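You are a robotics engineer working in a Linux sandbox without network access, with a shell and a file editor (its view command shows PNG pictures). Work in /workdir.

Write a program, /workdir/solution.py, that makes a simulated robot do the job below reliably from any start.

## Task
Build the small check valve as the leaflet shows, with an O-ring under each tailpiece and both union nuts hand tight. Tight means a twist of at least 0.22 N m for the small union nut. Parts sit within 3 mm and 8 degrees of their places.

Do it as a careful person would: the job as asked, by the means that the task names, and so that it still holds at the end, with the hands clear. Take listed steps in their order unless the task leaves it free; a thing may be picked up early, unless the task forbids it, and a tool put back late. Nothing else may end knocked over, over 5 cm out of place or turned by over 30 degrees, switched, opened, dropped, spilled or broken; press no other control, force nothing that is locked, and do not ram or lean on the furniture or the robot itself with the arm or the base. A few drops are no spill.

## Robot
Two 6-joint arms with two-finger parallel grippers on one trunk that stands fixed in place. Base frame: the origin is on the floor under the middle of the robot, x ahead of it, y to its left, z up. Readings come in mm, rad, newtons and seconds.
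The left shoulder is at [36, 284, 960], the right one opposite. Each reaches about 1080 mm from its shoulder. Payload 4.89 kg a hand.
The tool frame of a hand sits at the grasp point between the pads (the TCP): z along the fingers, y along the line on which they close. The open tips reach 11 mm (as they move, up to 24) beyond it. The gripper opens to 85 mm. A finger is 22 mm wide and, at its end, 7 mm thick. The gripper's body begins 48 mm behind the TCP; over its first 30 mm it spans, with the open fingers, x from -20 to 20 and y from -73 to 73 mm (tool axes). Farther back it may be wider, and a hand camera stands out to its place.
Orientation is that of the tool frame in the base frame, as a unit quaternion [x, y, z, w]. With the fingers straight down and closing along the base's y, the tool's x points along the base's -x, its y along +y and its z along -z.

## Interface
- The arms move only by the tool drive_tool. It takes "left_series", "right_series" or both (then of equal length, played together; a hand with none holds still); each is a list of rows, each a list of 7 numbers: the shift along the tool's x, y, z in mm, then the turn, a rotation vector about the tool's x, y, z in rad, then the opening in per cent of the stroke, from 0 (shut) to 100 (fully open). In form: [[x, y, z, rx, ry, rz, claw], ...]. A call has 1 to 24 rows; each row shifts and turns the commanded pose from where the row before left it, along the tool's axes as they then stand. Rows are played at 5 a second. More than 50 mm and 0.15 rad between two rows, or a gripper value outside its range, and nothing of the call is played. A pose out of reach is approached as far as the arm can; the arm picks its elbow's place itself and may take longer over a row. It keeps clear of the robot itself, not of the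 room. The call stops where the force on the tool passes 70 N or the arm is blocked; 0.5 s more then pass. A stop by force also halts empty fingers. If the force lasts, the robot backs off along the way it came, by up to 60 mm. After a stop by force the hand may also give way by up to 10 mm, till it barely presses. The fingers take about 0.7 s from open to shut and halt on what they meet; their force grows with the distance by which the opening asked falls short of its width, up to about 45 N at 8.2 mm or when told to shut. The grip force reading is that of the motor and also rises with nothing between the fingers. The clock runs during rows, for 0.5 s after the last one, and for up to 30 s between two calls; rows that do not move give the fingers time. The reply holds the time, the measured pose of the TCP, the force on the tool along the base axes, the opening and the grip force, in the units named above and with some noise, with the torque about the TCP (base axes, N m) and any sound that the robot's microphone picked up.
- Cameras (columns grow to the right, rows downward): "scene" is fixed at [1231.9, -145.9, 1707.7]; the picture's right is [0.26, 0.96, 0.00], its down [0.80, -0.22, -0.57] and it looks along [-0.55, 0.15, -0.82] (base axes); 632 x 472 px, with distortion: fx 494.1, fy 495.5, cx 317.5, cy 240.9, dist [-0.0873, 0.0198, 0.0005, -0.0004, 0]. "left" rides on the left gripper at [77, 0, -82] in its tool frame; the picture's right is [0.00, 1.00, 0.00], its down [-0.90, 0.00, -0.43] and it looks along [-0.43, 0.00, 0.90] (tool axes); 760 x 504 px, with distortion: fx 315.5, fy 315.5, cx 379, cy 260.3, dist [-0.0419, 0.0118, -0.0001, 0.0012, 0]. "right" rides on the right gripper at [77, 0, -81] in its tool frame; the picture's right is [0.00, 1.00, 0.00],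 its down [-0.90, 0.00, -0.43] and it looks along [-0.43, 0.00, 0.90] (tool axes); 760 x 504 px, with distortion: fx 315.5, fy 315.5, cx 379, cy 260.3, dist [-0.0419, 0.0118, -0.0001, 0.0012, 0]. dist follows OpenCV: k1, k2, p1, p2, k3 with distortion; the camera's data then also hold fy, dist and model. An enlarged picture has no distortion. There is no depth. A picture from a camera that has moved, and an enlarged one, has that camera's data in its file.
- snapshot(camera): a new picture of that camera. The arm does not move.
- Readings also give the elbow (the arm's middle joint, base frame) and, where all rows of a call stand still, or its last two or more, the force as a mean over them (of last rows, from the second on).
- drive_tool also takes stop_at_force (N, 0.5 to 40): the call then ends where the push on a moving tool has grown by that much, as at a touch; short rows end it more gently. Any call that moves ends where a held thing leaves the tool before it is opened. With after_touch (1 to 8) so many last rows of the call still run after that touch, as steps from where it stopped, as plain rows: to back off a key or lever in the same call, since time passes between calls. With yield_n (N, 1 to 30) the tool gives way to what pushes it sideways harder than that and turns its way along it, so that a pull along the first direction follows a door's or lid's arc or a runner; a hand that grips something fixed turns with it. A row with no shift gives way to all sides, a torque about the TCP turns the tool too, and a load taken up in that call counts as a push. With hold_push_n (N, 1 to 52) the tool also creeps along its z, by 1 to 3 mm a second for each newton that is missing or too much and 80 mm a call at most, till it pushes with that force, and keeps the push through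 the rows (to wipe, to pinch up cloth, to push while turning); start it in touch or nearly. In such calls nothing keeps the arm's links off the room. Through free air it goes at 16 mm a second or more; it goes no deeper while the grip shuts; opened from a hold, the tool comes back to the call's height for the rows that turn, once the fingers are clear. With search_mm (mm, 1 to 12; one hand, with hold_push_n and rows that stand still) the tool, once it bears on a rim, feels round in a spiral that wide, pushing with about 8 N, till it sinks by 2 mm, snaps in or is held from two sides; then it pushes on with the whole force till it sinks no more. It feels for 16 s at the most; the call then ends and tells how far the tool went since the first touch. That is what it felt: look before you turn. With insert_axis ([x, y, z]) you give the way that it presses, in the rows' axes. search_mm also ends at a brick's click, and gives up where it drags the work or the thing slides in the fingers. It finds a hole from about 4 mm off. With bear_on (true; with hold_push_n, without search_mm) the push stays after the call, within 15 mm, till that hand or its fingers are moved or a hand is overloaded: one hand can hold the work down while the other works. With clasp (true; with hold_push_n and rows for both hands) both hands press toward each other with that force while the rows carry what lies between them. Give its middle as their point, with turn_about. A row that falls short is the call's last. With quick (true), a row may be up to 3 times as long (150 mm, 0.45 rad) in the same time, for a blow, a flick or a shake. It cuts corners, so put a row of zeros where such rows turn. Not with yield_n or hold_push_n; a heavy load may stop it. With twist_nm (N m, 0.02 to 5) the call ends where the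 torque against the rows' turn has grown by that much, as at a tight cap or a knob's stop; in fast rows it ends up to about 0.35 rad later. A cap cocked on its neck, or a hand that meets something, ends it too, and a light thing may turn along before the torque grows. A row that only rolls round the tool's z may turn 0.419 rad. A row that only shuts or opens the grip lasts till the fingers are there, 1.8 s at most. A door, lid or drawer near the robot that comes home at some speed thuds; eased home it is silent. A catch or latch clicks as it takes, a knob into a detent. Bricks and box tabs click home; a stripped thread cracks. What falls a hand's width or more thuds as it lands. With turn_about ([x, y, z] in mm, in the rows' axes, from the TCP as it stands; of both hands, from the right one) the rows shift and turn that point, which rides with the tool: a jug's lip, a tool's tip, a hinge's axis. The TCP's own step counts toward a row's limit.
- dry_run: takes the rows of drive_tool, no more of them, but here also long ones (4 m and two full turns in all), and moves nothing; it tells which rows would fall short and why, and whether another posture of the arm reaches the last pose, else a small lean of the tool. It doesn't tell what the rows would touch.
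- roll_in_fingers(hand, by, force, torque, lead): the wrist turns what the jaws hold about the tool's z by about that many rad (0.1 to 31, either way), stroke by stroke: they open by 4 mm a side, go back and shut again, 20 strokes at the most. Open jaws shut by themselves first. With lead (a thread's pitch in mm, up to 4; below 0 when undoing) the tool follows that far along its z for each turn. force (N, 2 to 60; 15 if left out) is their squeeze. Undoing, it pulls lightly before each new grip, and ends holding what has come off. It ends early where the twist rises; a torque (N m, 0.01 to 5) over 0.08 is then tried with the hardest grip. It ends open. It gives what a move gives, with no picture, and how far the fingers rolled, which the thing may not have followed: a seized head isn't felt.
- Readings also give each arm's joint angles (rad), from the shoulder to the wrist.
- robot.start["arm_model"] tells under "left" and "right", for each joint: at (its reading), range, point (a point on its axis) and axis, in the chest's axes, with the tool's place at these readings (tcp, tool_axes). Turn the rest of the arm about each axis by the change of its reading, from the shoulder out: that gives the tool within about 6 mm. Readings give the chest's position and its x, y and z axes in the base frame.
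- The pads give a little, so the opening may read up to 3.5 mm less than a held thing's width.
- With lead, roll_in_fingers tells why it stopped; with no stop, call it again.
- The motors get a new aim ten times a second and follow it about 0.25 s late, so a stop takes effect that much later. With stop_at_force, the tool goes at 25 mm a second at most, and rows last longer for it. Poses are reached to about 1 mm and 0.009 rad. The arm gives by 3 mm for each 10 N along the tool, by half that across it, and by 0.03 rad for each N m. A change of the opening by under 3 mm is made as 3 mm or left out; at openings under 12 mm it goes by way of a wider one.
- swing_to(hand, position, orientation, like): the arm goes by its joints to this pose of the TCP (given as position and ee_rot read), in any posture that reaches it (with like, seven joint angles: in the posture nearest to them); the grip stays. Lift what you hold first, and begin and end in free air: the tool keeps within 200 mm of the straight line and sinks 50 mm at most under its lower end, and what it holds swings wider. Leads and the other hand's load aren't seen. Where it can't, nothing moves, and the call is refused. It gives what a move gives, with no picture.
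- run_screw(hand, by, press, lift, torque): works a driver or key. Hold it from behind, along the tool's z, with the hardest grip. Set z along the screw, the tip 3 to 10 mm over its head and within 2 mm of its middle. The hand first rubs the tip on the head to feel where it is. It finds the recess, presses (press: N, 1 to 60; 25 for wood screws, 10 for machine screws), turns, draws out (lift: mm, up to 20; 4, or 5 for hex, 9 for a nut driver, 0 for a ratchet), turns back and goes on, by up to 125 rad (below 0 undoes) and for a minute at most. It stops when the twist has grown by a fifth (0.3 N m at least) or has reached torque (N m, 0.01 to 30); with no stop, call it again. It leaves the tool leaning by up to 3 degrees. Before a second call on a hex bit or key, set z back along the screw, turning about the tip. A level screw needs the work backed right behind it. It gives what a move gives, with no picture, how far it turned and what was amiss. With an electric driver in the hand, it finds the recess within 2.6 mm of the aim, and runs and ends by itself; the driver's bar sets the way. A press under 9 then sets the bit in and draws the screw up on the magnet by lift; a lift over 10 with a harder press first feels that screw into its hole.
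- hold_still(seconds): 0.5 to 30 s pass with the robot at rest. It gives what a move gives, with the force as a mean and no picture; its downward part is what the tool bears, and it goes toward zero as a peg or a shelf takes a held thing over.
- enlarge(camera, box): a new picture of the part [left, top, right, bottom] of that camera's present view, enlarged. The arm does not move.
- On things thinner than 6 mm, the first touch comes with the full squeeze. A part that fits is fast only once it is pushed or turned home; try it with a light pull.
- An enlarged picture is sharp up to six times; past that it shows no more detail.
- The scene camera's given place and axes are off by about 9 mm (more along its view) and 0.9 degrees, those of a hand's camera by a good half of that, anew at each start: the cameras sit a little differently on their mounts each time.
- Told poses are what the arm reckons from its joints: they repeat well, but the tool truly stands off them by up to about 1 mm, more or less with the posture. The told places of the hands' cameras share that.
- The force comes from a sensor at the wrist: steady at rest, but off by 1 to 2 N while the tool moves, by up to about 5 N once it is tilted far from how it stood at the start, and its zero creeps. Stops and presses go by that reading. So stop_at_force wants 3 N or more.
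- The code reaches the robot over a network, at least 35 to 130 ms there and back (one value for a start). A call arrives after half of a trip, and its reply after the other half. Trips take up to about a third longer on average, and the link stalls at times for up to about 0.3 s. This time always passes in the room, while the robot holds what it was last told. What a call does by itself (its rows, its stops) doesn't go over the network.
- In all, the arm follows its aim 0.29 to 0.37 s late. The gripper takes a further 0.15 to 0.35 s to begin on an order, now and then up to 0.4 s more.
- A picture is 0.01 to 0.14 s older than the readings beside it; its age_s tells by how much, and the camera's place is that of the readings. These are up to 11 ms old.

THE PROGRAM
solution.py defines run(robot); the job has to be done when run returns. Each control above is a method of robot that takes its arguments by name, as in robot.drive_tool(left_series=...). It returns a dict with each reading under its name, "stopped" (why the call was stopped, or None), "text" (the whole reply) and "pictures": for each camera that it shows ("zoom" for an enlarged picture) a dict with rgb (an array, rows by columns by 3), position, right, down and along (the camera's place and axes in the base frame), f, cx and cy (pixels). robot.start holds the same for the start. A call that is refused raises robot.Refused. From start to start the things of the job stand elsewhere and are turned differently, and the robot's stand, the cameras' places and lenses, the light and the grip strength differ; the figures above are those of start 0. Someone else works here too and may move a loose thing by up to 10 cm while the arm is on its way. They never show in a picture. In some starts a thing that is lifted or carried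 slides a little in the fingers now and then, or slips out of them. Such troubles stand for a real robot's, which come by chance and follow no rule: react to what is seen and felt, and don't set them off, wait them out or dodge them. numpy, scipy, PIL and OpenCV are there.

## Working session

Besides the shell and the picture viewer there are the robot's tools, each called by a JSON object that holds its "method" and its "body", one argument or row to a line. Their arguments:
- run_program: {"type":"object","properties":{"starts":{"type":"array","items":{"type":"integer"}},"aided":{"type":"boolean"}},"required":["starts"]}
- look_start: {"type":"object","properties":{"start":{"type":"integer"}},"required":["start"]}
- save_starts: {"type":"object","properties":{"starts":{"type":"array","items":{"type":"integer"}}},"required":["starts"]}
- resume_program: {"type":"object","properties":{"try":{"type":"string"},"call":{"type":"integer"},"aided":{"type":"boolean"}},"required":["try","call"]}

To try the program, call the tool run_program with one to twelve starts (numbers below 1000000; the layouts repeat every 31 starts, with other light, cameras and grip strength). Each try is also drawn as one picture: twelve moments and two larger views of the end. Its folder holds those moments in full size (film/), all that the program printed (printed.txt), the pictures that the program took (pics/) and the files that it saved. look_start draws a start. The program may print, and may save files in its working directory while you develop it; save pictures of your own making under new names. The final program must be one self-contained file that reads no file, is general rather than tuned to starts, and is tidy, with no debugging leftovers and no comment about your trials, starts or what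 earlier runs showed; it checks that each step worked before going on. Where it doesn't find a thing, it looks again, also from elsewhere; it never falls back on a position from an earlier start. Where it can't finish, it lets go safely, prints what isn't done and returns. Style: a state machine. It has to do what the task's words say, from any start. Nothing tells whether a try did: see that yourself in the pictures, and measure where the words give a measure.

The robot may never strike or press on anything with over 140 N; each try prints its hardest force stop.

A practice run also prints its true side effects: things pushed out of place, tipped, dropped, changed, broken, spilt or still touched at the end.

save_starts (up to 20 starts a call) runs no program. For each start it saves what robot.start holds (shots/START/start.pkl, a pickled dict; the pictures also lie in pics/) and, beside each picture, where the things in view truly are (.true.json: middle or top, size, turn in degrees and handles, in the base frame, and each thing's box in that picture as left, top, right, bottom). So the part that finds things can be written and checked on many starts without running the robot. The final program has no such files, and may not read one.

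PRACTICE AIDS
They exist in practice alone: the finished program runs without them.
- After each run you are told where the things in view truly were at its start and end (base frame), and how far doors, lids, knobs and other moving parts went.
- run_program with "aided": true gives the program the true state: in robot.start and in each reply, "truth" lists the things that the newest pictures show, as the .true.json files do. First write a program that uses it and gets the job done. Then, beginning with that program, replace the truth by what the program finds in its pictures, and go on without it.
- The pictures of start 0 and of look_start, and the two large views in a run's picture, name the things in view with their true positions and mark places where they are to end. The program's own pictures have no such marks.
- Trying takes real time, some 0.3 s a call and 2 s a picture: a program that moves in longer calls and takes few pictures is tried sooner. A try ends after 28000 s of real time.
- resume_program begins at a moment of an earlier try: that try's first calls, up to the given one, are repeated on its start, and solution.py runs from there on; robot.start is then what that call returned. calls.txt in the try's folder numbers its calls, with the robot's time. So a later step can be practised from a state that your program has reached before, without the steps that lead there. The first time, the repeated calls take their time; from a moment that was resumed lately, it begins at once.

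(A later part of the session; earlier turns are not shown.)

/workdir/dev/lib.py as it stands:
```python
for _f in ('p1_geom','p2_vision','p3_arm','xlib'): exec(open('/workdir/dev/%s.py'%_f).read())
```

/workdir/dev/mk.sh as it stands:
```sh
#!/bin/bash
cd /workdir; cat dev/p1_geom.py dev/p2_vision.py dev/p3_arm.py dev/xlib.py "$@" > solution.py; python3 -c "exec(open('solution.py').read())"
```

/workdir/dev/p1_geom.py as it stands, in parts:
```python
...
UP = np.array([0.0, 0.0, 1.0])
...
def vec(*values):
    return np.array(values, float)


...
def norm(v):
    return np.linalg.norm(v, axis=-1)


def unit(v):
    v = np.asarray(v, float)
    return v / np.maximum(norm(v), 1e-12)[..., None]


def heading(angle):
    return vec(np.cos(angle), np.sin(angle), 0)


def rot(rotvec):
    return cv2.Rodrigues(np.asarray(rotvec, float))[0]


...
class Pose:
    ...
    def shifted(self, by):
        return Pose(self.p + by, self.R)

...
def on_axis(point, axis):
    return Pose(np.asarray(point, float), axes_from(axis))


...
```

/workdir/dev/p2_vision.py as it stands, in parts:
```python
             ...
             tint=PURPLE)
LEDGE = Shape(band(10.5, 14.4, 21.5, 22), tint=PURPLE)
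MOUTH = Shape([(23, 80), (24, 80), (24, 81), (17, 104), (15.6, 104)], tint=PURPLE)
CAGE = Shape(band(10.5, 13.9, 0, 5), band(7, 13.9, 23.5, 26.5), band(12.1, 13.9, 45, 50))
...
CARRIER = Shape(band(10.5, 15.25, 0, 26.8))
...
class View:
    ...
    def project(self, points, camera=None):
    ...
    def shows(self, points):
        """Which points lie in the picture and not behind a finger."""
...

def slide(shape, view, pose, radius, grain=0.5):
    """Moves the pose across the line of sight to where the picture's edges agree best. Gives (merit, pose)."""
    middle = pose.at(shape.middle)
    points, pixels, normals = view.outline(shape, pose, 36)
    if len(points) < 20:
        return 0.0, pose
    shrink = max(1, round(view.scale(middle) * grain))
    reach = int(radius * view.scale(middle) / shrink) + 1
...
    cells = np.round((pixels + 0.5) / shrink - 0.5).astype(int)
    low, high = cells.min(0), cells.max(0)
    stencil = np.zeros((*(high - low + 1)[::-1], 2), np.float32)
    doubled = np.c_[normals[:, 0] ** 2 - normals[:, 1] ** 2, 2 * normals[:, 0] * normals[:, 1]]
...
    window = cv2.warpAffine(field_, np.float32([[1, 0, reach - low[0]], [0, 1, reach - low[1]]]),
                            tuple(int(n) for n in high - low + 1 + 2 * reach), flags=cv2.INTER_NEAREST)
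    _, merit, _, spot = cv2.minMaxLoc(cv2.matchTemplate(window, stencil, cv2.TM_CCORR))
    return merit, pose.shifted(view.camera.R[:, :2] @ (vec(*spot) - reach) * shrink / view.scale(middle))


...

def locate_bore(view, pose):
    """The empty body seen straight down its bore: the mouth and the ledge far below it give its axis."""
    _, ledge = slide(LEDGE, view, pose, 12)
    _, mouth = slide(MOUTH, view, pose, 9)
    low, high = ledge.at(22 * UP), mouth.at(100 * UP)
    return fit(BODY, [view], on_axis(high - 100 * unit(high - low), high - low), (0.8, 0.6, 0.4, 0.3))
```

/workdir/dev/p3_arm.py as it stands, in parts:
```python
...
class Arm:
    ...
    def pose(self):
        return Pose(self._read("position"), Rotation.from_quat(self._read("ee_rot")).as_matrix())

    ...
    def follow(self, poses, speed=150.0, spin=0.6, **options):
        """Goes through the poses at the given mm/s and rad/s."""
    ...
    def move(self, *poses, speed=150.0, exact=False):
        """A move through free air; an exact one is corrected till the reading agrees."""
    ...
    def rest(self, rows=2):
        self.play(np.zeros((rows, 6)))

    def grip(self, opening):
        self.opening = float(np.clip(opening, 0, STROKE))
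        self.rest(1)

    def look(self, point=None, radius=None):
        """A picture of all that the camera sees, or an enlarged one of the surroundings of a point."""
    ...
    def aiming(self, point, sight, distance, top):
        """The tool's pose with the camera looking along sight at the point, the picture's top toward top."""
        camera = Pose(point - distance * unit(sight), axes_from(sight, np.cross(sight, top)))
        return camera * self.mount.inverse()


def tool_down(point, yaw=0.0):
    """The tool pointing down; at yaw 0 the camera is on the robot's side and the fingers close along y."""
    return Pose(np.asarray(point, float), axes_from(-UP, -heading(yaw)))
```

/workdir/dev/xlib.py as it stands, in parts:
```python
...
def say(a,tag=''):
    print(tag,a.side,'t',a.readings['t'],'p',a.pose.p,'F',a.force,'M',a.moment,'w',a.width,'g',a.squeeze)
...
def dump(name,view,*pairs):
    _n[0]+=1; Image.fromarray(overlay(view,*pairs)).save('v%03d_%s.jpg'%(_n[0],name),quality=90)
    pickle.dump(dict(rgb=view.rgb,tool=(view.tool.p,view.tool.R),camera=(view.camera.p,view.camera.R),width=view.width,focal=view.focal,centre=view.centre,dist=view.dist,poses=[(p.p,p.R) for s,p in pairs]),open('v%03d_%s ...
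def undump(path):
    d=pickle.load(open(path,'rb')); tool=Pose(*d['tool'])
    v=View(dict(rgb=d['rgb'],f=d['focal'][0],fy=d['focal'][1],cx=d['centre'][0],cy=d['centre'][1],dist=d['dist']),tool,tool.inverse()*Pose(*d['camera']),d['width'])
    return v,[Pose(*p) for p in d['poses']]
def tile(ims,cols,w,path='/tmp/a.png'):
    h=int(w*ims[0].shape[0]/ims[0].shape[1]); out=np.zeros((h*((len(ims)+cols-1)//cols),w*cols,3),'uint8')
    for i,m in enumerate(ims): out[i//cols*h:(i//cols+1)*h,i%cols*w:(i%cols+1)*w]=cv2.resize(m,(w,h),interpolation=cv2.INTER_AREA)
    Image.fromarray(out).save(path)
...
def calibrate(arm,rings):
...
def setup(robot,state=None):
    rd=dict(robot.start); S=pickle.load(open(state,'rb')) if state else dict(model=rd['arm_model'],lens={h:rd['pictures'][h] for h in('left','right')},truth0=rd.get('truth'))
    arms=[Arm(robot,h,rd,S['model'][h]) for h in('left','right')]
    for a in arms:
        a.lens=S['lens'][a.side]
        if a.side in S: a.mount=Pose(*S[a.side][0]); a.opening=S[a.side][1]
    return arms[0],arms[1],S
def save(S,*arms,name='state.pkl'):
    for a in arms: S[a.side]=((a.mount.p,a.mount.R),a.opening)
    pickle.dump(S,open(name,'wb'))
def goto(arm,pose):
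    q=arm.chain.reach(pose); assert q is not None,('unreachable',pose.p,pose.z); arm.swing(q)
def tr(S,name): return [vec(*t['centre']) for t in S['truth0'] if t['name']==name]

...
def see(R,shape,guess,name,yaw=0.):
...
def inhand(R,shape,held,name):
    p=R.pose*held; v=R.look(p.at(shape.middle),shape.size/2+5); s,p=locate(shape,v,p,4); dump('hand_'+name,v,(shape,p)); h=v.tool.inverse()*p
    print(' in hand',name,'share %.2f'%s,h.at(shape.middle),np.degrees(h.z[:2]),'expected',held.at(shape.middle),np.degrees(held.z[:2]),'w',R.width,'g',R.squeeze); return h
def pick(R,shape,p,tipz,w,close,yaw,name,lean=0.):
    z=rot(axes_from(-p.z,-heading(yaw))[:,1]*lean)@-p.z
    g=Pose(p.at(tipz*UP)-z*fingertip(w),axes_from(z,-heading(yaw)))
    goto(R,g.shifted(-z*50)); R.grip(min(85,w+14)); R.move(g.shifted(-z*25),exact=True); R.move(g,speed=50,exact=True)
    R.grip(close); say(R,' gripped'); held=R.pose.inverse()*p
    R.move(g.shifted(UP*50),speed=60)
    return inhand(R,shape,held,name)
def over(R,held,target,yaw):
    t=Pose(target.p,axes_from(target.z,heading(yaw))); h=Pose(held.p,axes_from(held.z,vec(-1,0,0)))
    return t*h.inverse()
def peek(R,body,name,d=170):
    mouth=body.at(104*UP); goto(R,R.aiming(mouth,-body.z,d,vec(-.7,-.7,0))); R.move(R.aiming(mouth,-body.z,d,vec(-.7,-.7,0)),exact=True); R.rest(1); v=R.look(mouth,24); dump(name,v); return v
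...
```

View /tmp/a.png

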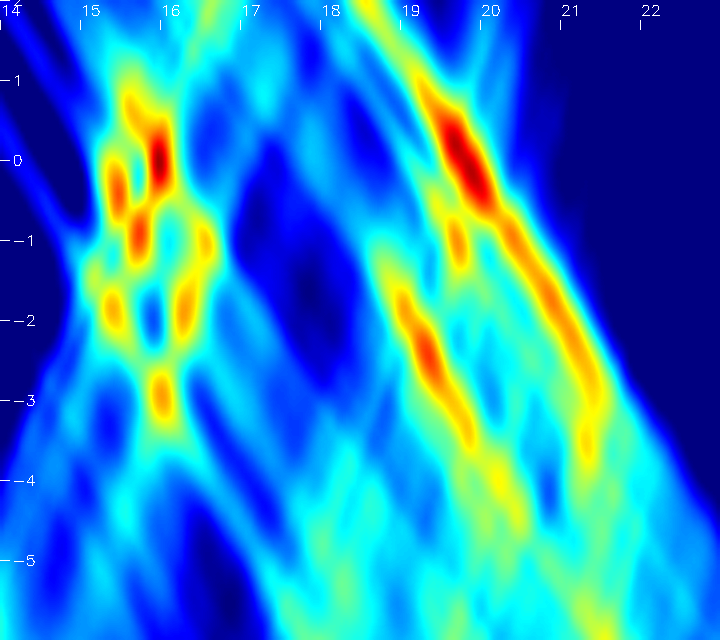

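```bash
cd /workdir && python3 - <<'EOF'
s=open('dev/p2_vision.py').read()
s=s[:s.index("def locate_bore(")]
a=s.index("LEDGE = Shape"); b=s.index("CAGE = Shape")
s=s[:a]+s[b:]
s=s.replace('''

def slide(''','''
    def creases(self):
        """Doubled edge angles, weighted by how far each edge stands out from its surroundings."""
        gx, gy = (cv2.Sobel(self.image, -1, *order) / 8 for order in ((1, 0), (0, 1)))
        doubled = np.dstack([(gx * gx - gy * gy).sum(2), 2 * (gx * gy).sum(2)])
        strength = np.sqrt(norm(doubled))
        return (unit(doubled) * (strength / (cv2.GaussianBlur(strength, (0, 0), 3) + 1))[..., None]).astype(np.float32)


def slide(''',1)
s+='''def find_circles(views, circles, centre, span):
    """The centre, within span, of these level (radius, height) circles. Gives (merit, centre).

    Clear plastic is full of mirrored edges; only its true creases are whole circles in every picture.
    """
    turn = np.arange(72) * np.pi / 36
    ring = np.c_[np.cos(turn), np.sin(turn), 0 * turn]
    points = np.concatenate([r * ring + z * UP for r, z in circles])
    ways = np.tile(np.cross(UP, ring), (len(circles), 1))
    fields = [view.creases() for view in views]
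    span, step = np.asarray(span, float), 0.2
    for _ in range(3):
        offsets = np.array(list(itertools.product(*(step * np.arange(-n, n + 1) for n in np.round(span / step)))))
        merit = np.zeros(len(offsets))
        for view, creases in zip(views, fields):
            shown = view.shows(centre + points)
            if shown.sum() < 20:
                continue
            seen = centre + points[shown]
            pixels = view.project(seen)
            slopes = np.array([view.project(seen + each) - pixels for each in np.eye(3)], np.float32)
            along = unit(view.project(seen + 0.05 * ways[shown]) - pixels)
            doubled = np.c_[along[:, 1] ** 2 - along[:, 0] ** 2, -2 * along[:, 0] * along[:, 1]].astype(np.float32)
            for part in np.array_split(np.arange(len(offsets)), len(offsets) // 5000 + 1):
                spots = (pixels + np.tensordot(offsets[part], slopes, 1)).astype(np.float32)
                found = cv2.remap(creases, spots[..., 0], spots[..., 1], cv2.INTER_LINEAR)
                merit[part] += np.tensordot(found, doubled, 2) / len(seen) / len(views)
        centre = centre + offsets[merit.argmax()]
        span, step = np.minimum(span, 2 * step), step / 2
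    return merit.max(), centre
'''
open('dev/p2_vision.py','w').write(s)
s=open('dev/xlib.py').read()
s=s[:s.index("def peek(")]
s+='''
INLET=[(15.5,-.45),(16,0),(19.8,0)]; OUTLET=[(10.5,0),(16,0),(19.8,0)]
def peek(R,top,name,yaw=0.,shapes=(),sight=(0,0,-1),d=175):
    t=R.aiming(top,rot(UP*yaw)@vec(*sight),d,-heading(yaw)); goto(R,t); R.move(t,exact=True); R.rest(1); v=R.look(top,30); dump(name,v); return v
def tell(R):
    R.rest(1); T=R.readings.get('truth',[]); b=[t for t in T if t['name']=='clear valve body']
    if b: print('   truth',[(t['name'].split()[-1],t['centre'],t['tilt']) for t in T if 'centre' in t and norm(vec(*t['centre'][:2])-b[0]['centre'][:2])<25])
def mouth(R,top,circles,yaw,n=3,span=(2.5,2.5,2.5),gap=45,back=30):
    vs=[]
    for y in yaw+vec(-1.2,1.2,0)[3-n:]:
        t=tool_down(top+UP*(gap+20)+back*heading(y),y); goto(R,t); R.rest(1); vs.append(R.look(top,26)); dump('mouth',vs[-1])
    m,c=find_circles(vs,circles,top,span); print(' mouth %.2f'%m,c,[find_circles([v],circles,c,(1.5,1.5,0))[1][:2]-c[:2] for v in vs]); return c
'''
open('dev/xlib.py','w').write(s)
EOF
cat > /tmp/t.py <<'EOF'
exec(open('/workdir/dev/lib.py').read())
import glob
vs=[undump(f)[0] for f in sorted(glob.glob('/workdir/runs/009_start0/v*.pkl'))][2:]
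for sub in ([0,1,2,3],[0,1],[1,2],[2,3],[0,2],[1,3],[0,1,2]):
    t=time.time(); print(sub,find_circles([vs[i] for i in sub],INLET,vec(521,18,1005),(3,3,3)),time.time()-t)
EOF
python3 /tmp/t.py
cat > dev/e7.py <<'EOF'
def run(robot):
    L,R,S=setup(robot)
    rings=[on_axis(c-UP*1.3,UP) for c in tr(S,'thin o-ring')]
    goto(R,tool_down(vec(400,-400,1130))); A=L; Y=-.5
    S['rings']=[r.p for r in calibrate(A,rings)]
    top=mouth(A,tr(S,'clear valve body')[0]+52*UP,INLET,Y); S['top']=top
    at=lambda z,h,y=Y:over(A,h,on_axis(top+z*UP,UP),y)
    def up(): A.move(A.pose.shifted(UP*(980-A.pose.p[2])))
    up(); p=see(A,CAGE,on_axis(tr(S,'grey ball cage')[0]-25*UP,UP),'cage',Y)
    up(); h=pick(A,CAGE,p,38,28,0,-1.3,'cage'); up()
    goto(A,at(25,h)); h=inhand(A,CAGE,h,'cage'); A.move(at(5,h),exact=True)
    print(A.follow([at(-35,h)],speed=15,stop_at_force=4)); say(A,'cage in'); print((A.pose*h).p-top)
    A.grip(38); print(A.readings['text'].split('chest axes')[1][60:]); up(); peek(A,top,'cage_in',Y); tell(A)
    up(); p=see(A,BALL,on_axis(tr(S,'orange check ball')[0]-11.5*UP,UP),'ball',Y); p=on_axis(p.at(BALL.middle)-11.5*UP,UP)
    h=pick(A,BALL,p,8,23,0,0,'ball'); h=on_axis(h.at(BALL.middle)+11.5*UP,-UP); up()
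    goto(A,at(20,h)); A.move(at(2,h),exact=True)
    print(A.follow([at(-7,h)],speed=15,stop_at_force=4)); say(A,'ball in')
    A.grip(32); up(); peek(A,top,'ball_in',Y); tell(A); up()
    p=see(A,SEAL,on_axis(tr(S,'thick seat seal')[0]-2.5*UP,UP),'seal',Y); S['seal']=(p.p,p.R); up()
    h=pick(A,SEAL,p,1.0,28,25,-1.57,'seal'); up()
    top=mouth(A,top,INLET,Y,span=(1.5,1.5,1))
    goto(A,at(20,h)); h=inhand(A,SEAL,h,'seal'); A.move(at(4,h),exact=True)
    print(A.follow([at(-3,h)],speed=4,stop_at_force=3)); say(A,'seal in'); print((A.pose*h).p-top)
    A.grip(36); up(); peek(A,top,'seal_in',Y); tell(A); up()
    p=see(A,CARRIER,on_axis(tr(S,'white seat carrier')[0]-13.5*UP,UP),'carrier',Y); up()
    h=pick(A,CARRIER,p,16,30.5,0,-.5,'carrier'); up()
    top=mouth(A,top,INLET,Y,span=(1.5,1.5,1))
    goto(A,at(20,h)); h=inhand(A,CARRIER,h,'carrier'); A.move(at(3,h),exact=True)
    print(A.follow([at(-14,h)],speed=6,stop_at_force=4)); say(A,'carrier in'); print((A.pose*h).p-top)
    A.grip(40); up(); peek(A,top,'carrier_in',Y); tell(A); peek(A,top,'carrier_in',Y,sight=(.8,0,-.6),d=220); S['top']=top
    up(); save(S,L,R)
EOF
dev/mk.sh dev/e7.py
```

```text
[0, 1, 2, 3] (np.float64(0.9817740768194199), array([ 522.55,   16.95, 1006.1 ])) 0.6902239322662354
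[0, 1] (np.float64(1.0661053955554962), array([ 522.55,   16.95, 1006.1 ])) 0.2619171142578125
[1, 2] (np.float64(0.9795169830322266), array([ 522.45,   16.95, 1006.25])) 0.2590656280517578
[2, 3] (np.float64(1.050066977739334), array([ 522.85,   16.65, 1006.45])) 0.24084186553955078
[0, 2] (np.float64(1.073914498090744), array([ 522.5,   17. , 1006.2])) 0.2434673309326172
[1, 3] (np.float64(0.9692316651344299), array([ 522.9 ,   17.15, 1005.45])) 0.2374424934387207
[0, 1, 2] (np.float64(1.035378247499466), array([ 522.55,   16.95, 1006.1 ])) 0.44876646995544434
```

{"method": "run_program", "body": {
  "starts": [4],
  "aided": true
}}

```text
start 4: the program crashed; ended at 84 s after 54 calls; force stops 0; side effects: none; picture: runs/010_start4/film.png
truly, at the start (base frame, mm): clear valve body middle [718.0, 63.0, 823.0], turned 77.0 degrees; grey ball cage middle [746.0, -19.0, 796.0], turned -71.0 degrees; orange check ball middle [589.0, 36.0, 781.0], turned -121.0 degrees; thick seat seal middle [795.0, -10.0, 781.0], turned 0.0 degrees; small tailpiece middle [530.0, 58.0, 783.0], turned -92.0 degrees; small tailpiece middle [634.0, -66.0, 780.0], turned 15.0 degrees; white seat carrier middle [591.0, 127.0, 783.0], turned 164.0 degrees; thin o-ring middle [465.0, 85.0, 780.0], turned 0.0 degrees; small union nut middle [803.0, 104.0, 782.0], turned 1.0 degrees; thin o-ring middle [465.0, 0.0, 780.0], turned 0.0 degrees; small union nut middle [973.0, -25.0, 782.0], turned 95.0 degrees; red desk sign middle [779.0, 396.0, 807.0], turned -16.0 degrees; desk sign back leaf middle [785.0, 415.0, 807.0], turned to 0.0 degrees (shut -20.0, open 0.0); outlet tailpiece middle [623.0, 241.0, 791.0], turned -114.0 degrees; outlet union nut middle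 [606.0, 249.0, 791.0], turned 66.0 degrees; valve leaflet middle [514.0, 500.0, 893.0], turned 0.0 degrees
truly, at the end (base frame, mm): clear valve body middle [717.0, 64.0, 823.0], turned 77.0 degrees; grey ball cage middle [717.0, 63.0, 818.0], turned -28.0 degrees; orange check ball middle [589.0, 36.0, 781.0], turned -120.0 degrees; thick seat seal middle [795.0, -10.0, 781.0], turned 0.0 degrees; small tailpiece middle [530.0, 58.0, 783.0], turned -92.0 degrees; small tailpiece middle [634.0, -66.0, 780.0], turned 15.0 degrees; white seat carrier middle [591.0, 127.0, 783.0], turned 165.0 degrees; thin o-ring middle [465.0, 85.0, 780.0], turned 0.0 degrees; small union nut middle [803.0, 104.0, 782.0], turned 1.0 degrees; thin o-ring middle [465.0, 0.0, 780.0], turned 0.0 degrees; small union nut middle [973.0, -25.0, 782.0], turned 95.0 degrees; plywood valve board middle [700.0, 40.0, 769.0], turned 0.0 degrees; outlet tailpiece middle [623.0, 241.0, 791.0], turned -114.0 degrees; outlet union nut middle [606.0, 249.0, 791.0], turned 66.0 degrees; clear check valve middle [550.0, 274.0, 791.0], turned 66.0 degrees; blue parts tray middle [925.0, 215.0, 770.0], turned 2.0 degrees
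truly, parts that move: desk sign back leaf turns from -20 (shut) to 0 (open) degrees: 0 at the start, 0 to 0 on the way, 0 at the end
left calib [-0.9   0.27 -2.84] [0.15 0.36 0.22] [464.69  84.23 778.82 464.51   0.36 778.89] rms 0.07696639364045041 10
 mouth 0.98 [718.   62.6 876.1] [array([-0.3 , -0.05]), array([-0.05,  0.55]), array([0.1, 0. ])]
cage share 0.82 [748.64 -20.93 792.53] [-0.54 -0.06]
 gripped left t 68.0 p [748.8 -21.4 829.8] F [-0.4  0.  -0.5] M [ 0.01 -0.06  0.  ] w 27.5 g 38.8
 in hand cage share 0.82 [ 0.92 -0.47 36.72] [0.38 0.31] expected [ 0.39 -0.42 37.27] [0.25 0.06] w 27.5 g 39.0
 in hand cage share 0.85 [ 0.93 -0.47 36.7 ] [0.43 0.32] expected [ 0.92 -0.47 36.72] [0.38 0.31] w 27.5 g 38.9
None
cage in left t 81.4 p [718.6  62.6 902.4] F [ 0.3 -0.4 -0.1] M [0.02 0.01 0.01] w 27.5 g 38.9
[ -0.49   0.25 -35.4 ]

Traceback (most recent call last):
  File "solution.py", line 654, in run
    A.grip(38); print(A.readings['text'].split('chest axes')[1][60:]); up(); peek(A,top,'cage_in',Y); tell(A)
                                                                             ~~~~^^^^^^^^^^^^^^^^^^^
  File "solution.py", line 633, in peek
    t=R.aiming(top,rot(UP*yaw)@vec(*sight),d,-heading(yaw)); goto(R,t); R.move(t,exact=True); R.rest(1); v=R.look(top,30); dump(name,v); return v
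                                                             ~~~~^^^^^
  File "solution.py", line 598, in goto
    q=arm.chain.reach(pose); assert q is not None,('unreachable',pose.p,pose.z); arm.swing(q)
                                    ^^^^^^^^^^^^^
AssertionError: ('unreachable', array([747.93,  46.64, 941.38]), array([-0.38,  0.2 , -0.9 ]))
```

```bash
cd /workdir; ls; ls dev runs; cat dev/mk.sh; cat dev/p1_geom.py
```

```text
dev
pics
runs
shots
solution.py
start0
dev:
base.py
cal0.py
e1.py
e2.py
e3.py
e4.py
e5.py
e6.py
e7.py
fit0.py
lib.py
meas1.py
meas2.py
mk.sh
mont.py
p1_geom.py
p2_vision.py
p3_arm.py
t_kin.py
xlib.py

runs:
002_start10
003_start10
004_start10
005_start10
006_start10
007_start0
008_start0
009_start0
010_start4
#!/bin/bash
cd /workdir; cat dev/p1_geom.py dev/p2_vision.py dev/p3_arm.py dev/xlib.py "$@" > solution.py; python3 -c "exec(open('solution.py').read())"
import itertools
from dataclasses import dataclass, field

import cv2
import numpy as np
from scipy.optimize import least_squares
from scipy.spatial.transform import Rotation

# ---------------------------------------------------------------- geometry (mm, rad)

UP = np.array([0.0, 0.0, 1.0])
DEG = np.pi / 180


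def vec(*values):
    return np.array(values, float)


def first(items):
    return items[0]


def norm(v):
    return np.linalg.norm(v, axis=-1)


def unit(v):
    v = np.asarray(v, float)
    return v / np.maximum(norm(v), 1e-12)[..., None]


def heading(angle):
    return vec(np.cos(angle), np.sin(angle), 0)


def rot(rotvec):
    return cv2.Rodrigues(np.asarray(rotvec, float))[0]


def rotvec(matrix):
    return Rotation.from_matrix(matrix).as_rotvec()


def angle_between(a, b):
    return np.arctan2(norm(np.cross(a, b)), np.dot(a, b))


def turn_onto(a, b):
    """The smallest rotation that takes direction a to direction b."""
    return rot(unit(np.cross(a, b)) * angle_between(a, b))


def axes_from(z, x=None):
    """Right-handed axes with the given z, and x as near as possible to the given x."""
    z = unit(z)
    if x is None:
        x = vec(1, 0, 0) if abs(z[0]) < 0.9 else vec(0, 1, 0)
    x = unit(x - z * np.dot(x, z))
    return np.column_stack([x, np.cross(z, x), z])


@dataclass
class Pose:
    """A frame: its origin p and its axes R. A round part's z runs from its foot to its head."""
    p: np.ndarray
    R: np.ndarray

    @property
    def z(self):
        return self.R[:, 2]

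    def __mul__(self, other):
        return Pose(self.at(other.p), self.R @ other.R)

    def at(self, local):
        return self.p + np.asarray(local, float) @ self.R.T

    def local(self, points):
        return (np.asarray(points, float) - self.p) @ self.R

    def inverse(self):
        return Pose(-self.p @ self.R, self.R.T)

    def shifted(self, by):
        return Pose(self.p + by, self.R)

    def turned(self, R, about):
        return Pose(about + R @ (self.p - about), R @ self.R)

    def toward(self, other, share):
        return Pose(self.p + share * (other.p - self.p), self.R @ rot(share * rotvec(self.R.T @ other.R)))


def on_axis(point, axis):
    return Pose(np.asarray(point, float), axes_from(axis))


class Chain:
    """Forward and inverse kinematics of one arm, from the robot's own arm model."""
    JOINTS = [0, 1, 3, 4, 5, 6]

    def __init__(self, model, chest):
        self.q0 = np.array(model["at"])[self.JOINTS]
        self.low, self.high = np.array(model["range"])[self.JOINTS].T
        self.points = chest.at(np.array(model["point"])[self.JOINTS])
        self.axes = unit(np.array(model["axis"])[self.JOINTS] @ chest.R.T)
        self.tool = chest * Pose(np.array(model["tcp"]), Rotation.from_matrix(model["tool_axes"]).as_matrix().T)
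        self.base = self.points[0]

    def forward(self, q):
        """The tool's pose, and a point on and the direction of each joint's axis."""
        R, t = np.eye(3), np.zeros(3)
        points, axes = np.empty((6, 3)), np.empty((6, 3))
        for i in range(6):
            points[i], axes[i] = R @ self.points[i] + t, R @ self.axes[i]
            R = R @ rot(self.axes[i] * (q[i] - self.q0[i]))
            t = points[i] - R @ self.points[i]
        return Pose(t, R) * self.tool, points, axes

    def solve(self, pose, q):
        """Joint angles for the pose in the posture of q, well inside the limits, or None."""
        q = np.array(q, float)
        for _ in range(40):
            tool, points, axes = self.forward(q)
            error = np.r_[(pose.p - tool.p) / 300, rotvec(pose.R @ tool.R.T)]
            if norm(error) < 1e-4:
                q[5] = (q[5] + np.pi) % (2 * np.pi) - np.pi
                inside = np.all((q > self.low + 0.03) & (q < self.high - 0.03))
                return q if inside and q[2] > 0.2 and 0.4 < q[4] < np.pi - 0.4 else None
            J = np.c_[np.cross(axes, tool.p - points) / 300, axes].T
            step = J.T @ np.linalg.solve(J @ J.T + 1e-4 * np.eye(6), error)
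            q += step * min(1, 0.6 / abs(step).max())
            q[2], q[4] = max(q[2], 0.1), np.clip(q[4], 0.2, np.pi - 0.2)
        return None

    def seed(self, pose):
        """Elbow-up joint angles from which the search for this pose converges."""
        reach = pose.p - 240 * pose.z - self.base
        swing = np.arctan2(reach[1], reach[0]) * self.axes[0, 2] - np.arcsin(134 / max(norm(reach[:2]), 140))
        return vec(swing, 0.3, 1.4, 1.7 + np.arccos(np.clip(-pose.z[2], -1, 1)), np.pi / 2, 0)

    def reach(self, pose):
        return self.solve(pose, self.seed(pose))
```

```bash
cd /workdir; cat dev/p2_vision.py
```

```text
# ---------------------------------------------------------------- shapes of the parts and the hand

class Shape:
    """A turned part. Each outline lists (radius, height[, fillet]) anticlockwise, from the part's foot.

    A tint is a mix of red, green and blue that is stronger in the part than in whatever lies beside it.
    """

    def __init__(self, *outlines, tint=None):
        self.tint = tint
        polygons = [self._rounded(outline) for outline in outlines]
        sides = [np.roll(polygon, -1, 0) - polygon for polygon in polygons]
        normals = [unit(side[:, ::-1] * (1, -1)) for side in sides]
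        self.corners, self.sides, self.after = (np.concatenate(each) for each in (polygons, sides, normals))
        self.before = np.concatenate([np.roll(normal, 1, 0) for normal in normals])
        self.radius, self.height = self.corners.max(0)
        self.middle = vec(0, 0, self.height / 2)
        self.size = np.hypot(2 * self.radius, self.height)
        solid = np.zeros((int(self.height * 10) + 20, int(self.radius * 10) + 10), np.uint8)
        cv2.fillPoly(solid, [np.round((polygon + (0, 1)) * 160).astype(np.int32) for polygon in polygons], 1, shift=4)
        self.solid = cv2.erode(solid, np.ones((5, 5))) > 0

    @staticmethod
    def _rounded(outline):
        points = []
        for i, (r, z, *fillet) in enumerate(outline):
            corner = vec(r, z)
            back, on = (unit(vec(*outline[j % len(outline)][:2]) - corner) for j in (i - 1, i + 1))
            arc = np.linspace(0, np.pi / 2, 7)
            points += ([corner + 0.999 * fillet[0] * (back * (1 - np.sin(t)) + on * (1 - np.cos(t))) for t in arc]
                       if fillet else [corner])
        return np.array(points)

    def edges(self, eye, count=48):
        """Points, directions and outward normals of the creases and outlines that the eye sees (part's frame)."""
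        turn = (np.arange(count) + 0.5) * 2 * np.pi / count
        outward = eye[0] * np.cos(turn) + eye[1] * np.sin(turn) - self.corners[:, :1]
        upward = eye[2] - self.corners[:, 1:]
        a, b = (n[:, :1] * outward + n[:, 1:] * upward for n in (self.before, self.after))
        sharp = ((self.before * self.after).sum(1) < 0.75)[:, None]
        i, j = np.nonzero(((a * b < 0) | (sharp & (a > 0) & (b > 0))) & (self.corners[:, :1] > 0.1))
        places, turns, ways = [self.corners[i]], [turn[j]], [np.c_[-np.sin(turn[j]), np.cos(turn[j]), 0 * j]]
        outs = [self.before[i] + self.after[i]]
        for k in np.nonzero((norm(self.sides) > 3.2) & (abs(self.after[:, 0]) > 0.9))[0]:
            (r, z), side = self.corners[k], self.sides[k]
            cosine = (r - self.after[k, 1] / self.after[k, 0] * (eye[2] - z)) / max(norm(eye[:2]), 1e-6)
            if abs(cosine) < 1:
                n = int(norm(side) / 2)
                for g in np.arctan2(eye[1], eye[0]) + np.arccos(cosine) * vec(1, -1):
                    places.append(self.corners[k] + (np.arange(n)[:, None] + 0.5) / n * side)
                    turns.append(np.full(n, g))
                    outs.append(np.tile(self.after[k], (n, 1)))
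                    ways.append(np.tile(unit(side[0] * heading(g) + side[1] * UP), (n, 1)))
        places, turns, ways, outs = (np.concatenate(each) for each in (places, turns, ways, outs))
        points, outs = (np.c_[v[:, 0] * np.cos(turns), v[:, 0] * np.sin(turns), v[:, 1]] for v in (places, outs))
        sight = points[:, None] + unit(eye - points)[:, None] * np.arange(0.6, self.size, 0.8)[:, None]
        row = np.clip((sight[..., 2] * 10 + 10.5).astype(int), 0, len(self.solid) - 1)
        column = np.minimum((np.hypot(sight[..., 0], sight[..., 1]) * 10 + 0.5).astype(int), self.solid.shape[1] - 1)
        seen = ~self.solid[row, column].any(1)
        return points[seen], ways[seen], outs[seen]


def band(inner, outer, low, high, fillet=None):
    extra = (fillet,) if fillet else ()
    return [(r, z, *extra) for r, z in ((inner, low), (outer, low), (outer, high), (inner, high))]


BLACK, PURPLE, ORANGE = (-0.58, -0.58, -0.58), (-0.3, -1.0, 0.9), (0.8, -0.6, -0.3)
BODY_OUTSIDE = [(19.8, 0), (19.8, 3), (21, 4.5), (21, 12.5), (19.8, 14), (19.8, 17.5, 0.9), (18.3, 17.5, 0.3),
                (18.3, 22, 0.3), (24, 22, 2), (24, 82, 2), (18.3, 82, 0.3), (18.3, 86.5, 0.3), (19.8, 86.5, 0.9),
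                (19.8, 90), (21, 91.5), (21, 99.5), (19.8, 101), (19.8, 104)]
BODY = Shape([(10.5, 0), *BODY_OUTSIDE, (15.6, 104), (15.6, 21, 0.3), (14.4, 21, 0.3), (14.4, 22), (10.5, 22)],
             tint=PURPLE)
CAGE = Shape(band(10.5, 13.9, 0, 5), band(7, 13.9, 23.5, 26.5), band(12.1, 13.9, 45, 50))
BALL = Shape([(0, 0), (11.5, 0, 11.5), (11.5, 23, 11.5), (0, 23)], tint=ORANGE)
SEAL = Shape(band(9.4, 14, 0, 5, 1.2), tint=BLACK)
CARRIER = Shape(band(10.5, 15.25, 0, 26.8))
O_RING = Shape(band(16.48, 19.06, 0, 2.58, 1.29), tint=BLACK)
TAILPIECE = Shape([(10.5, 0), (20, 0), (20, 5), (16.8, 5), (16.8, 27), (13.5, 27), (13.5, 7), (10.5, 7)])
NUT = Shape([(21, 0), (25, 0), (25, 24, 3), (17.6, 24), (17.6, 19), (21, 19)])

CAMERA_AXES = axes_from(vec(-0.43, 0, 0.903), vec(0, 1, 0))
CAMERA_MOUNT = Pose(vec(76.6, 0, -82), CAMERA_AXES)
STROKE = 85.0


def fingertip(width):
    """How far the fingertips reach beyond the TCP at this opening."""
    return np.sqrt(57.1 ** 2 - (width / 2 - 5.5) ** 2) - 33.0


def finger_boxes(width):
    """Lowest and highest corners of boxes round the pads, their backs and their links, in the tool frame."""
    y, z = width / 2, fingertip(width)
    one = np.array([[(-11, y, z - 38), (11, y + 7.5, z)],
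                    [(-8, y + 7, z - 40), (8, y + 13.5, z - 6)],
                    [(-19, y, z - 70), (19, y + 35, z - 38)]])
    other = one.copy()
    other[:, :, 1] = -one[:, ::-1, 1]
    return np.concatenate([one, other])


# ---------------------------------------------------------------- pictures

class View:
    """A hand camera's picture, with the pose and the opening of that hand."""

    def __init__(self, picture, tool, mount, width):
        self.rgb, self.tool, self.width = picture["rgb"], tool, width
        self.camera = tool * mount
        self.focal = vec(picture["f"], picture.get("fy", picture["f"]))
        self.centre = vec(picture["cx"], picture["cy"])
        self.dist = np.array(picture.get("dist", np.zeros(5)), float)
        self.image = cv2.GaussianBlur(self.rgb.astype(np.float32), (0, 0), 0.9)
        self.image *= 170 / np.percentile(self.image[::8, ::8], 90)
        self.extent = vec(*self.rgb.shape[1::-1])
        self._orientation = {}

    def project(self, points, camera=None):
        q = (camera or self.camera).local(points)
        x, y = q[..., 0] / q[..., 2], q[..., 1] / q[..., 2]
        k1, k2, p1, p2, k3 = self.dist
        r = x * x + y * y
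        gain = 1 + r * (k1 + r * (k2 + r * k3))
        bent = [x * gain + 2 * p1 * x * y + p2 * (r + 2 * x * x), y * gain + p1 * (r + 2 * y * y) + 2 * p2 * x * y]
        return np.stack(bent, -1) * self.focal + self.centre

    def scale(self, point):
        """Pixels per mm at that point."""
        return self.focal[0] / self.camera.local(point)[2]

    def shows(self, points):
        """Which points lie in the picture and not behind a finger."""
        pixels = self.project(points)
        inside = np.all((pixels > 2) & (pixels < self.extent - 3), -1) & (self.camera.local(points)[..., 2] > 20)
        eye, ends = self.tool.local(self.camera.p), self.tool.local(points)
        for box in finger_boxes(self.width) + vec(-0.4, 0.4)[:, None]:
            shares = np.sort((box - eye) / (ends - eye + 1e-9)[..., None, :], -2)
            enter, leave = shares[..., 0, :].max(-1), shares[..., 1, :].min(-1)
            inside &= (enter > leave) | (enter > 1)
        return inside

    def colours(self, pixels):
        flat = pixels.reshape(-1, pixels.shape[-2], 2).astype(np.float32)
        found = cv2.remap(self.image, flat[..., 0], flat[..., 1], cv2.INTER_CUBIC, borderMode=cv2.BORDER_REPLICATE)
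        return found.reshape(pixels.shape[:-1] + (3,))

    def outline(self, shape, pose, count=48):
        """The part's edges in this picture: points in the part's frame, their pixels and their normals."""
        edges = shape.edges(pose.local(self.camera.p), count)
        shown = self.shows(pose.at(edges[0]))
        points, ways, outs = (each[shown] for each in edges)
        pixels = self.project(pose.at(points))
        along, outward = (self.project(pose.at(points + 0.05 * each)) - pixels for each in (ways, outs))
        normals = unit(along)[:, ::-1] * (-1, 1)
        return points, pixels, normals * np.where((normals * outward).sum(1) < 0, -1, 1)[:, None]

    def nearest_edges(self, pixels, normals, reach, tint):
        """Offset and strength of the best edge along each normal."""
        steps = np.arange(-np.ceil(reach) - 1, np.ceil(reach) + 1.01, 0.5)
        line = pixels[:, None] + steps[:, None] * normals[:, None]
        along = (normals[:, ::-1] * (-1, 1))[:, None]
        profile = sum(self.colours(line + k * along) for k in (-3, -1.5, 0, 1.5, 3)) / 5
        change = 2 * np.gradient(profile, axis=1)
        slope = np.maximum(-change @ tint, 0) if tint else norm(change)
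        peak = (slope[:, 1:-1] >= slope[:, :-2]) & (slope[:, 1:-1] >= slope[:, 2:])
        merit = peak * np.sqrt(slope[:, 1:-1]) * np.exp(-(steps[1:-1] / reach) ** 2)
        best = 1 + merit.argmax(1)
        a, b, c = (slope[np.arange(len(pixels)), best + k] for k in (-1, 0, 1))
        return steps[best] + 0.25 * np.clip((a - c) / np.minimum(a - 2 * b + c, -1e-6), -1, 1), b * peak.any(1)

    def orientation(self, shrink, tint):
        """Edge directions in the shrunk picture, as long as the edge is clear; doubled angles without a tint."""
        if (shrink, tint) not in self._orientation:
            small = cv2.resize(self.image, None, fx=1 / shrink, fy=1 / shrink, interpolation=cv2.INTER_AREA)
            gx, gy = (cv2.Sobel(small, -1, *order) / 8 for order in ((1, 0), (0, 1)))
            if tint:
                ways = -np.dstack([gx @ tint, gy @ tint]).astype(np.float32)
            else:
                ways = np.dstack([(gx * gx - gy * gy).sum(2), 2 * (gx * gy).sum(2)])
            ways /= norm(ways)[..., None] + (6 if tint else 12)
            self._orientation[shrink, tint] = cv2.GaussianBlur(ways, (0, 0), 0.7)
        return self._orientation[shrink, tint]

    def creases(self):
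        """Doubled edge angles, weighted by how far each edge stands out from its surroundings."""
        gx, gy = (cv2.Sobel(self.image, -1, *order) / 8 for order in ((1, 0), (0, 1)))
        doubled = np.dstack([(gx * gx - gy * gy).sum(2), 2 * (gx * gy).sum(2)])
        strength = np.sqrt(norm(doubled))
        return (unit(doubled) * (strength / (cv2.GaussianBlur(strength, (0, 0), 3) + 1))[..., None]).astype(np.float32)


def slide(shape, view, pose, radius, grain=0.5):
    """Moves the pose across the line of sight to where the picture's edges agree best. Gives (merit, pose)."""
    middle = pose.at(shape.middle)
    points, pixels, normals = view.outline(shape, pose, 36)
    if len(points) < 20:
        return 0.0, pose
    shrink = max(1, round(view.scale(middle) * grain))
    reach = int(radius * view.scale(middle) / shrink) + 1
    field_ = view.orientation(shrink, shape.tint)
    cells = np.round((pixels + 0.5) / shrink - 0.5).astype(int)
    low, high = cells.min(0), cells.max(0)
    stencil = np.zeros((*(high - low + 1)[::-1], 2), np.float32)
    doubled = np.c_[normals[:, 0] ** 2 - normals[:, 1] ** 2, 2 * normals[:, 0] * normals[:, 1]]
    np.add.at(stencil, tuple((cells - low).T[::-1]), (normals if shape.tint else doubled) / len(points))
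    window = cv2.warpAffine(field_, np.float32([[1, 0, reach - low[0]], [0, 1, reach - low[1]]]),
                            tuple(int(n) for n in high - low + 1 + 2 * reach), flags=cv2.INTER_NEAREST)
    _, merit, _, spot = cv2.minMaxLoc(cv2.matchTemplate(window, stencil, cv2.TM_CCORR))
    return merit, pose.shifted(view.camera.R[:, :2] @ (vec(*spot) - reach) * shrink / view.scale(middle))


def nudged(pose, shape, x):
    """The pose shifted by x[:3] and tipped about the part's middle, so far that 20 mm away it moves by x[3:]."""
    return pose.turned(rot(pose.R[:, :2] @ x[3:] / 20), pose.at(shape.middle)).shifted(x[:3])


def fit(shape, views, pose, reaches=(2, 1.2, 0.7, 0.4, 0.3), firmness=(0.03, 0.03)):
    """Draws the part's edges onto those of the pictures. Gives (share of edges found, pose)."""
    share = 0.0
    for reach in reaches:
        slopes, misses, weights = [], [], []
        for view in views:
            points, pixels, normals = view.outline(shape, pose)
            if len(points) < 10:
                continue
            scale = view.scale(pose.at(shape.middle))
            offsets, strengths = view.nearest_edges(pixels, normals, max(2, reach * scale), shape.tint)
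            moved = [view.project(nudged(pose, shape, 0.01 * x).at(points)) for x in np.eye(5)]
            slopes.append(((np.array(moved) - pixels) * normals).sum(2).T * 100 / scale)
            misses.append(offsets / scale)
            weights.append(np.clip((strengths - 1) / 4, 0, 1))
        if not slopes:
            return 0.0, pose
        slopes, misses, weights = (np.concatenate(each) for each in (slopes, misses, weights))
        x, spread = np.zeros(5), reach
        for _ in range(8):
            trust = weights / (1 + ((misses - slopes @ x) / spread) ** 2)
            stiffness = slopes.T @ (trust[:, None] * slopes) + np.diag(np.repeat(firmness, (3, 2)))
            x, spread = np.linalg.solve(stiffness, slopes.T @ (trust * misses)), max(0.25 * reach, 0.6 * spread)
        pose = nudged(pose, shape, x)
        share = np.mean(np.minimum(2 * weights, 1) * (abs(misses - slopes @ x) < 0.25))
    return share, pose


def locate(shape, view, pose, radius, depths=(0,), **options):
    """Looks for the part within radius of the pose, also that much nearer or farther, and fits it."""
    sight = unit(pose.at(shape.middle) - view.camera.p)
    starts = sorted((slide(shape, view, pose.shifted(depth * sight), radius) for depth in depths), key=first)
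    return max((fit(shape, [view], start, **options) for _, start in starts[-2:]), key=first)


def find_circles(views, circles, centre, span):
    """The centre, within span, of these level (radius, height) circles. Gives (merit, centre).

    Clear plastic is full of mirrored edges; only its true creases are whole circles in every picture.
    """
    turn = np.arange(72) * np.pi / 36
    ring = np.c_[np.cos(turn), np.sin(turn), 0 * turn]
    points = np.concatenate([r * ring + z * UP for r, z in circles])
    ways = np.tile(np.cross(UP, ring), (len(circles), 1))
    fields = [view.creases() for view in views]
    span, step = np.asarray(span, float), 0.2
    for _ in range(3):
        offsets = np.array(list(itertools.product(*(step * np.arange(-n, n + 1) for n in np.round(span / step)))))
        merit = np.zeros(len(offsets))
        for view, creases in zip(views, fields):
            shown = view.shows(centre + points)
            if shown.sum() < 20:
                continue
            seen = centre + points[shown]
            pixels = view.project(seen)
            slopes = np.array([view.project(seen + each) - pixels for each in np.eye(3)], np.float32)
            along = unit(view.project(seen + 0.05 * ways[shown]) - pixels)
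            doubled = np.c_[along[:, 1] ** 2 - along[:, 0] ** 2, -2 * along[:, 0] * along[:, 1]].astype(np.float32)
            for part in np.array_split(np.arange(len(offsets)), len(offsets) // 5000 + 1):
                spots = (pixels + np.tensordot(offsets[part], slopes, 1)).astype(np.float32)
                found = cv2.remap(creases, spots[..., 0], spots[..., 1], cv2.INTER_LINEAR)
                merit[part] += np.tensordot(found, doubled, 2) / len(seen) / len(views)
        centre = centre + offsets[merit.argmax()]
        span, step = np.minimum(span, 2 * step), step / 2
    return merit.max(), centre
```

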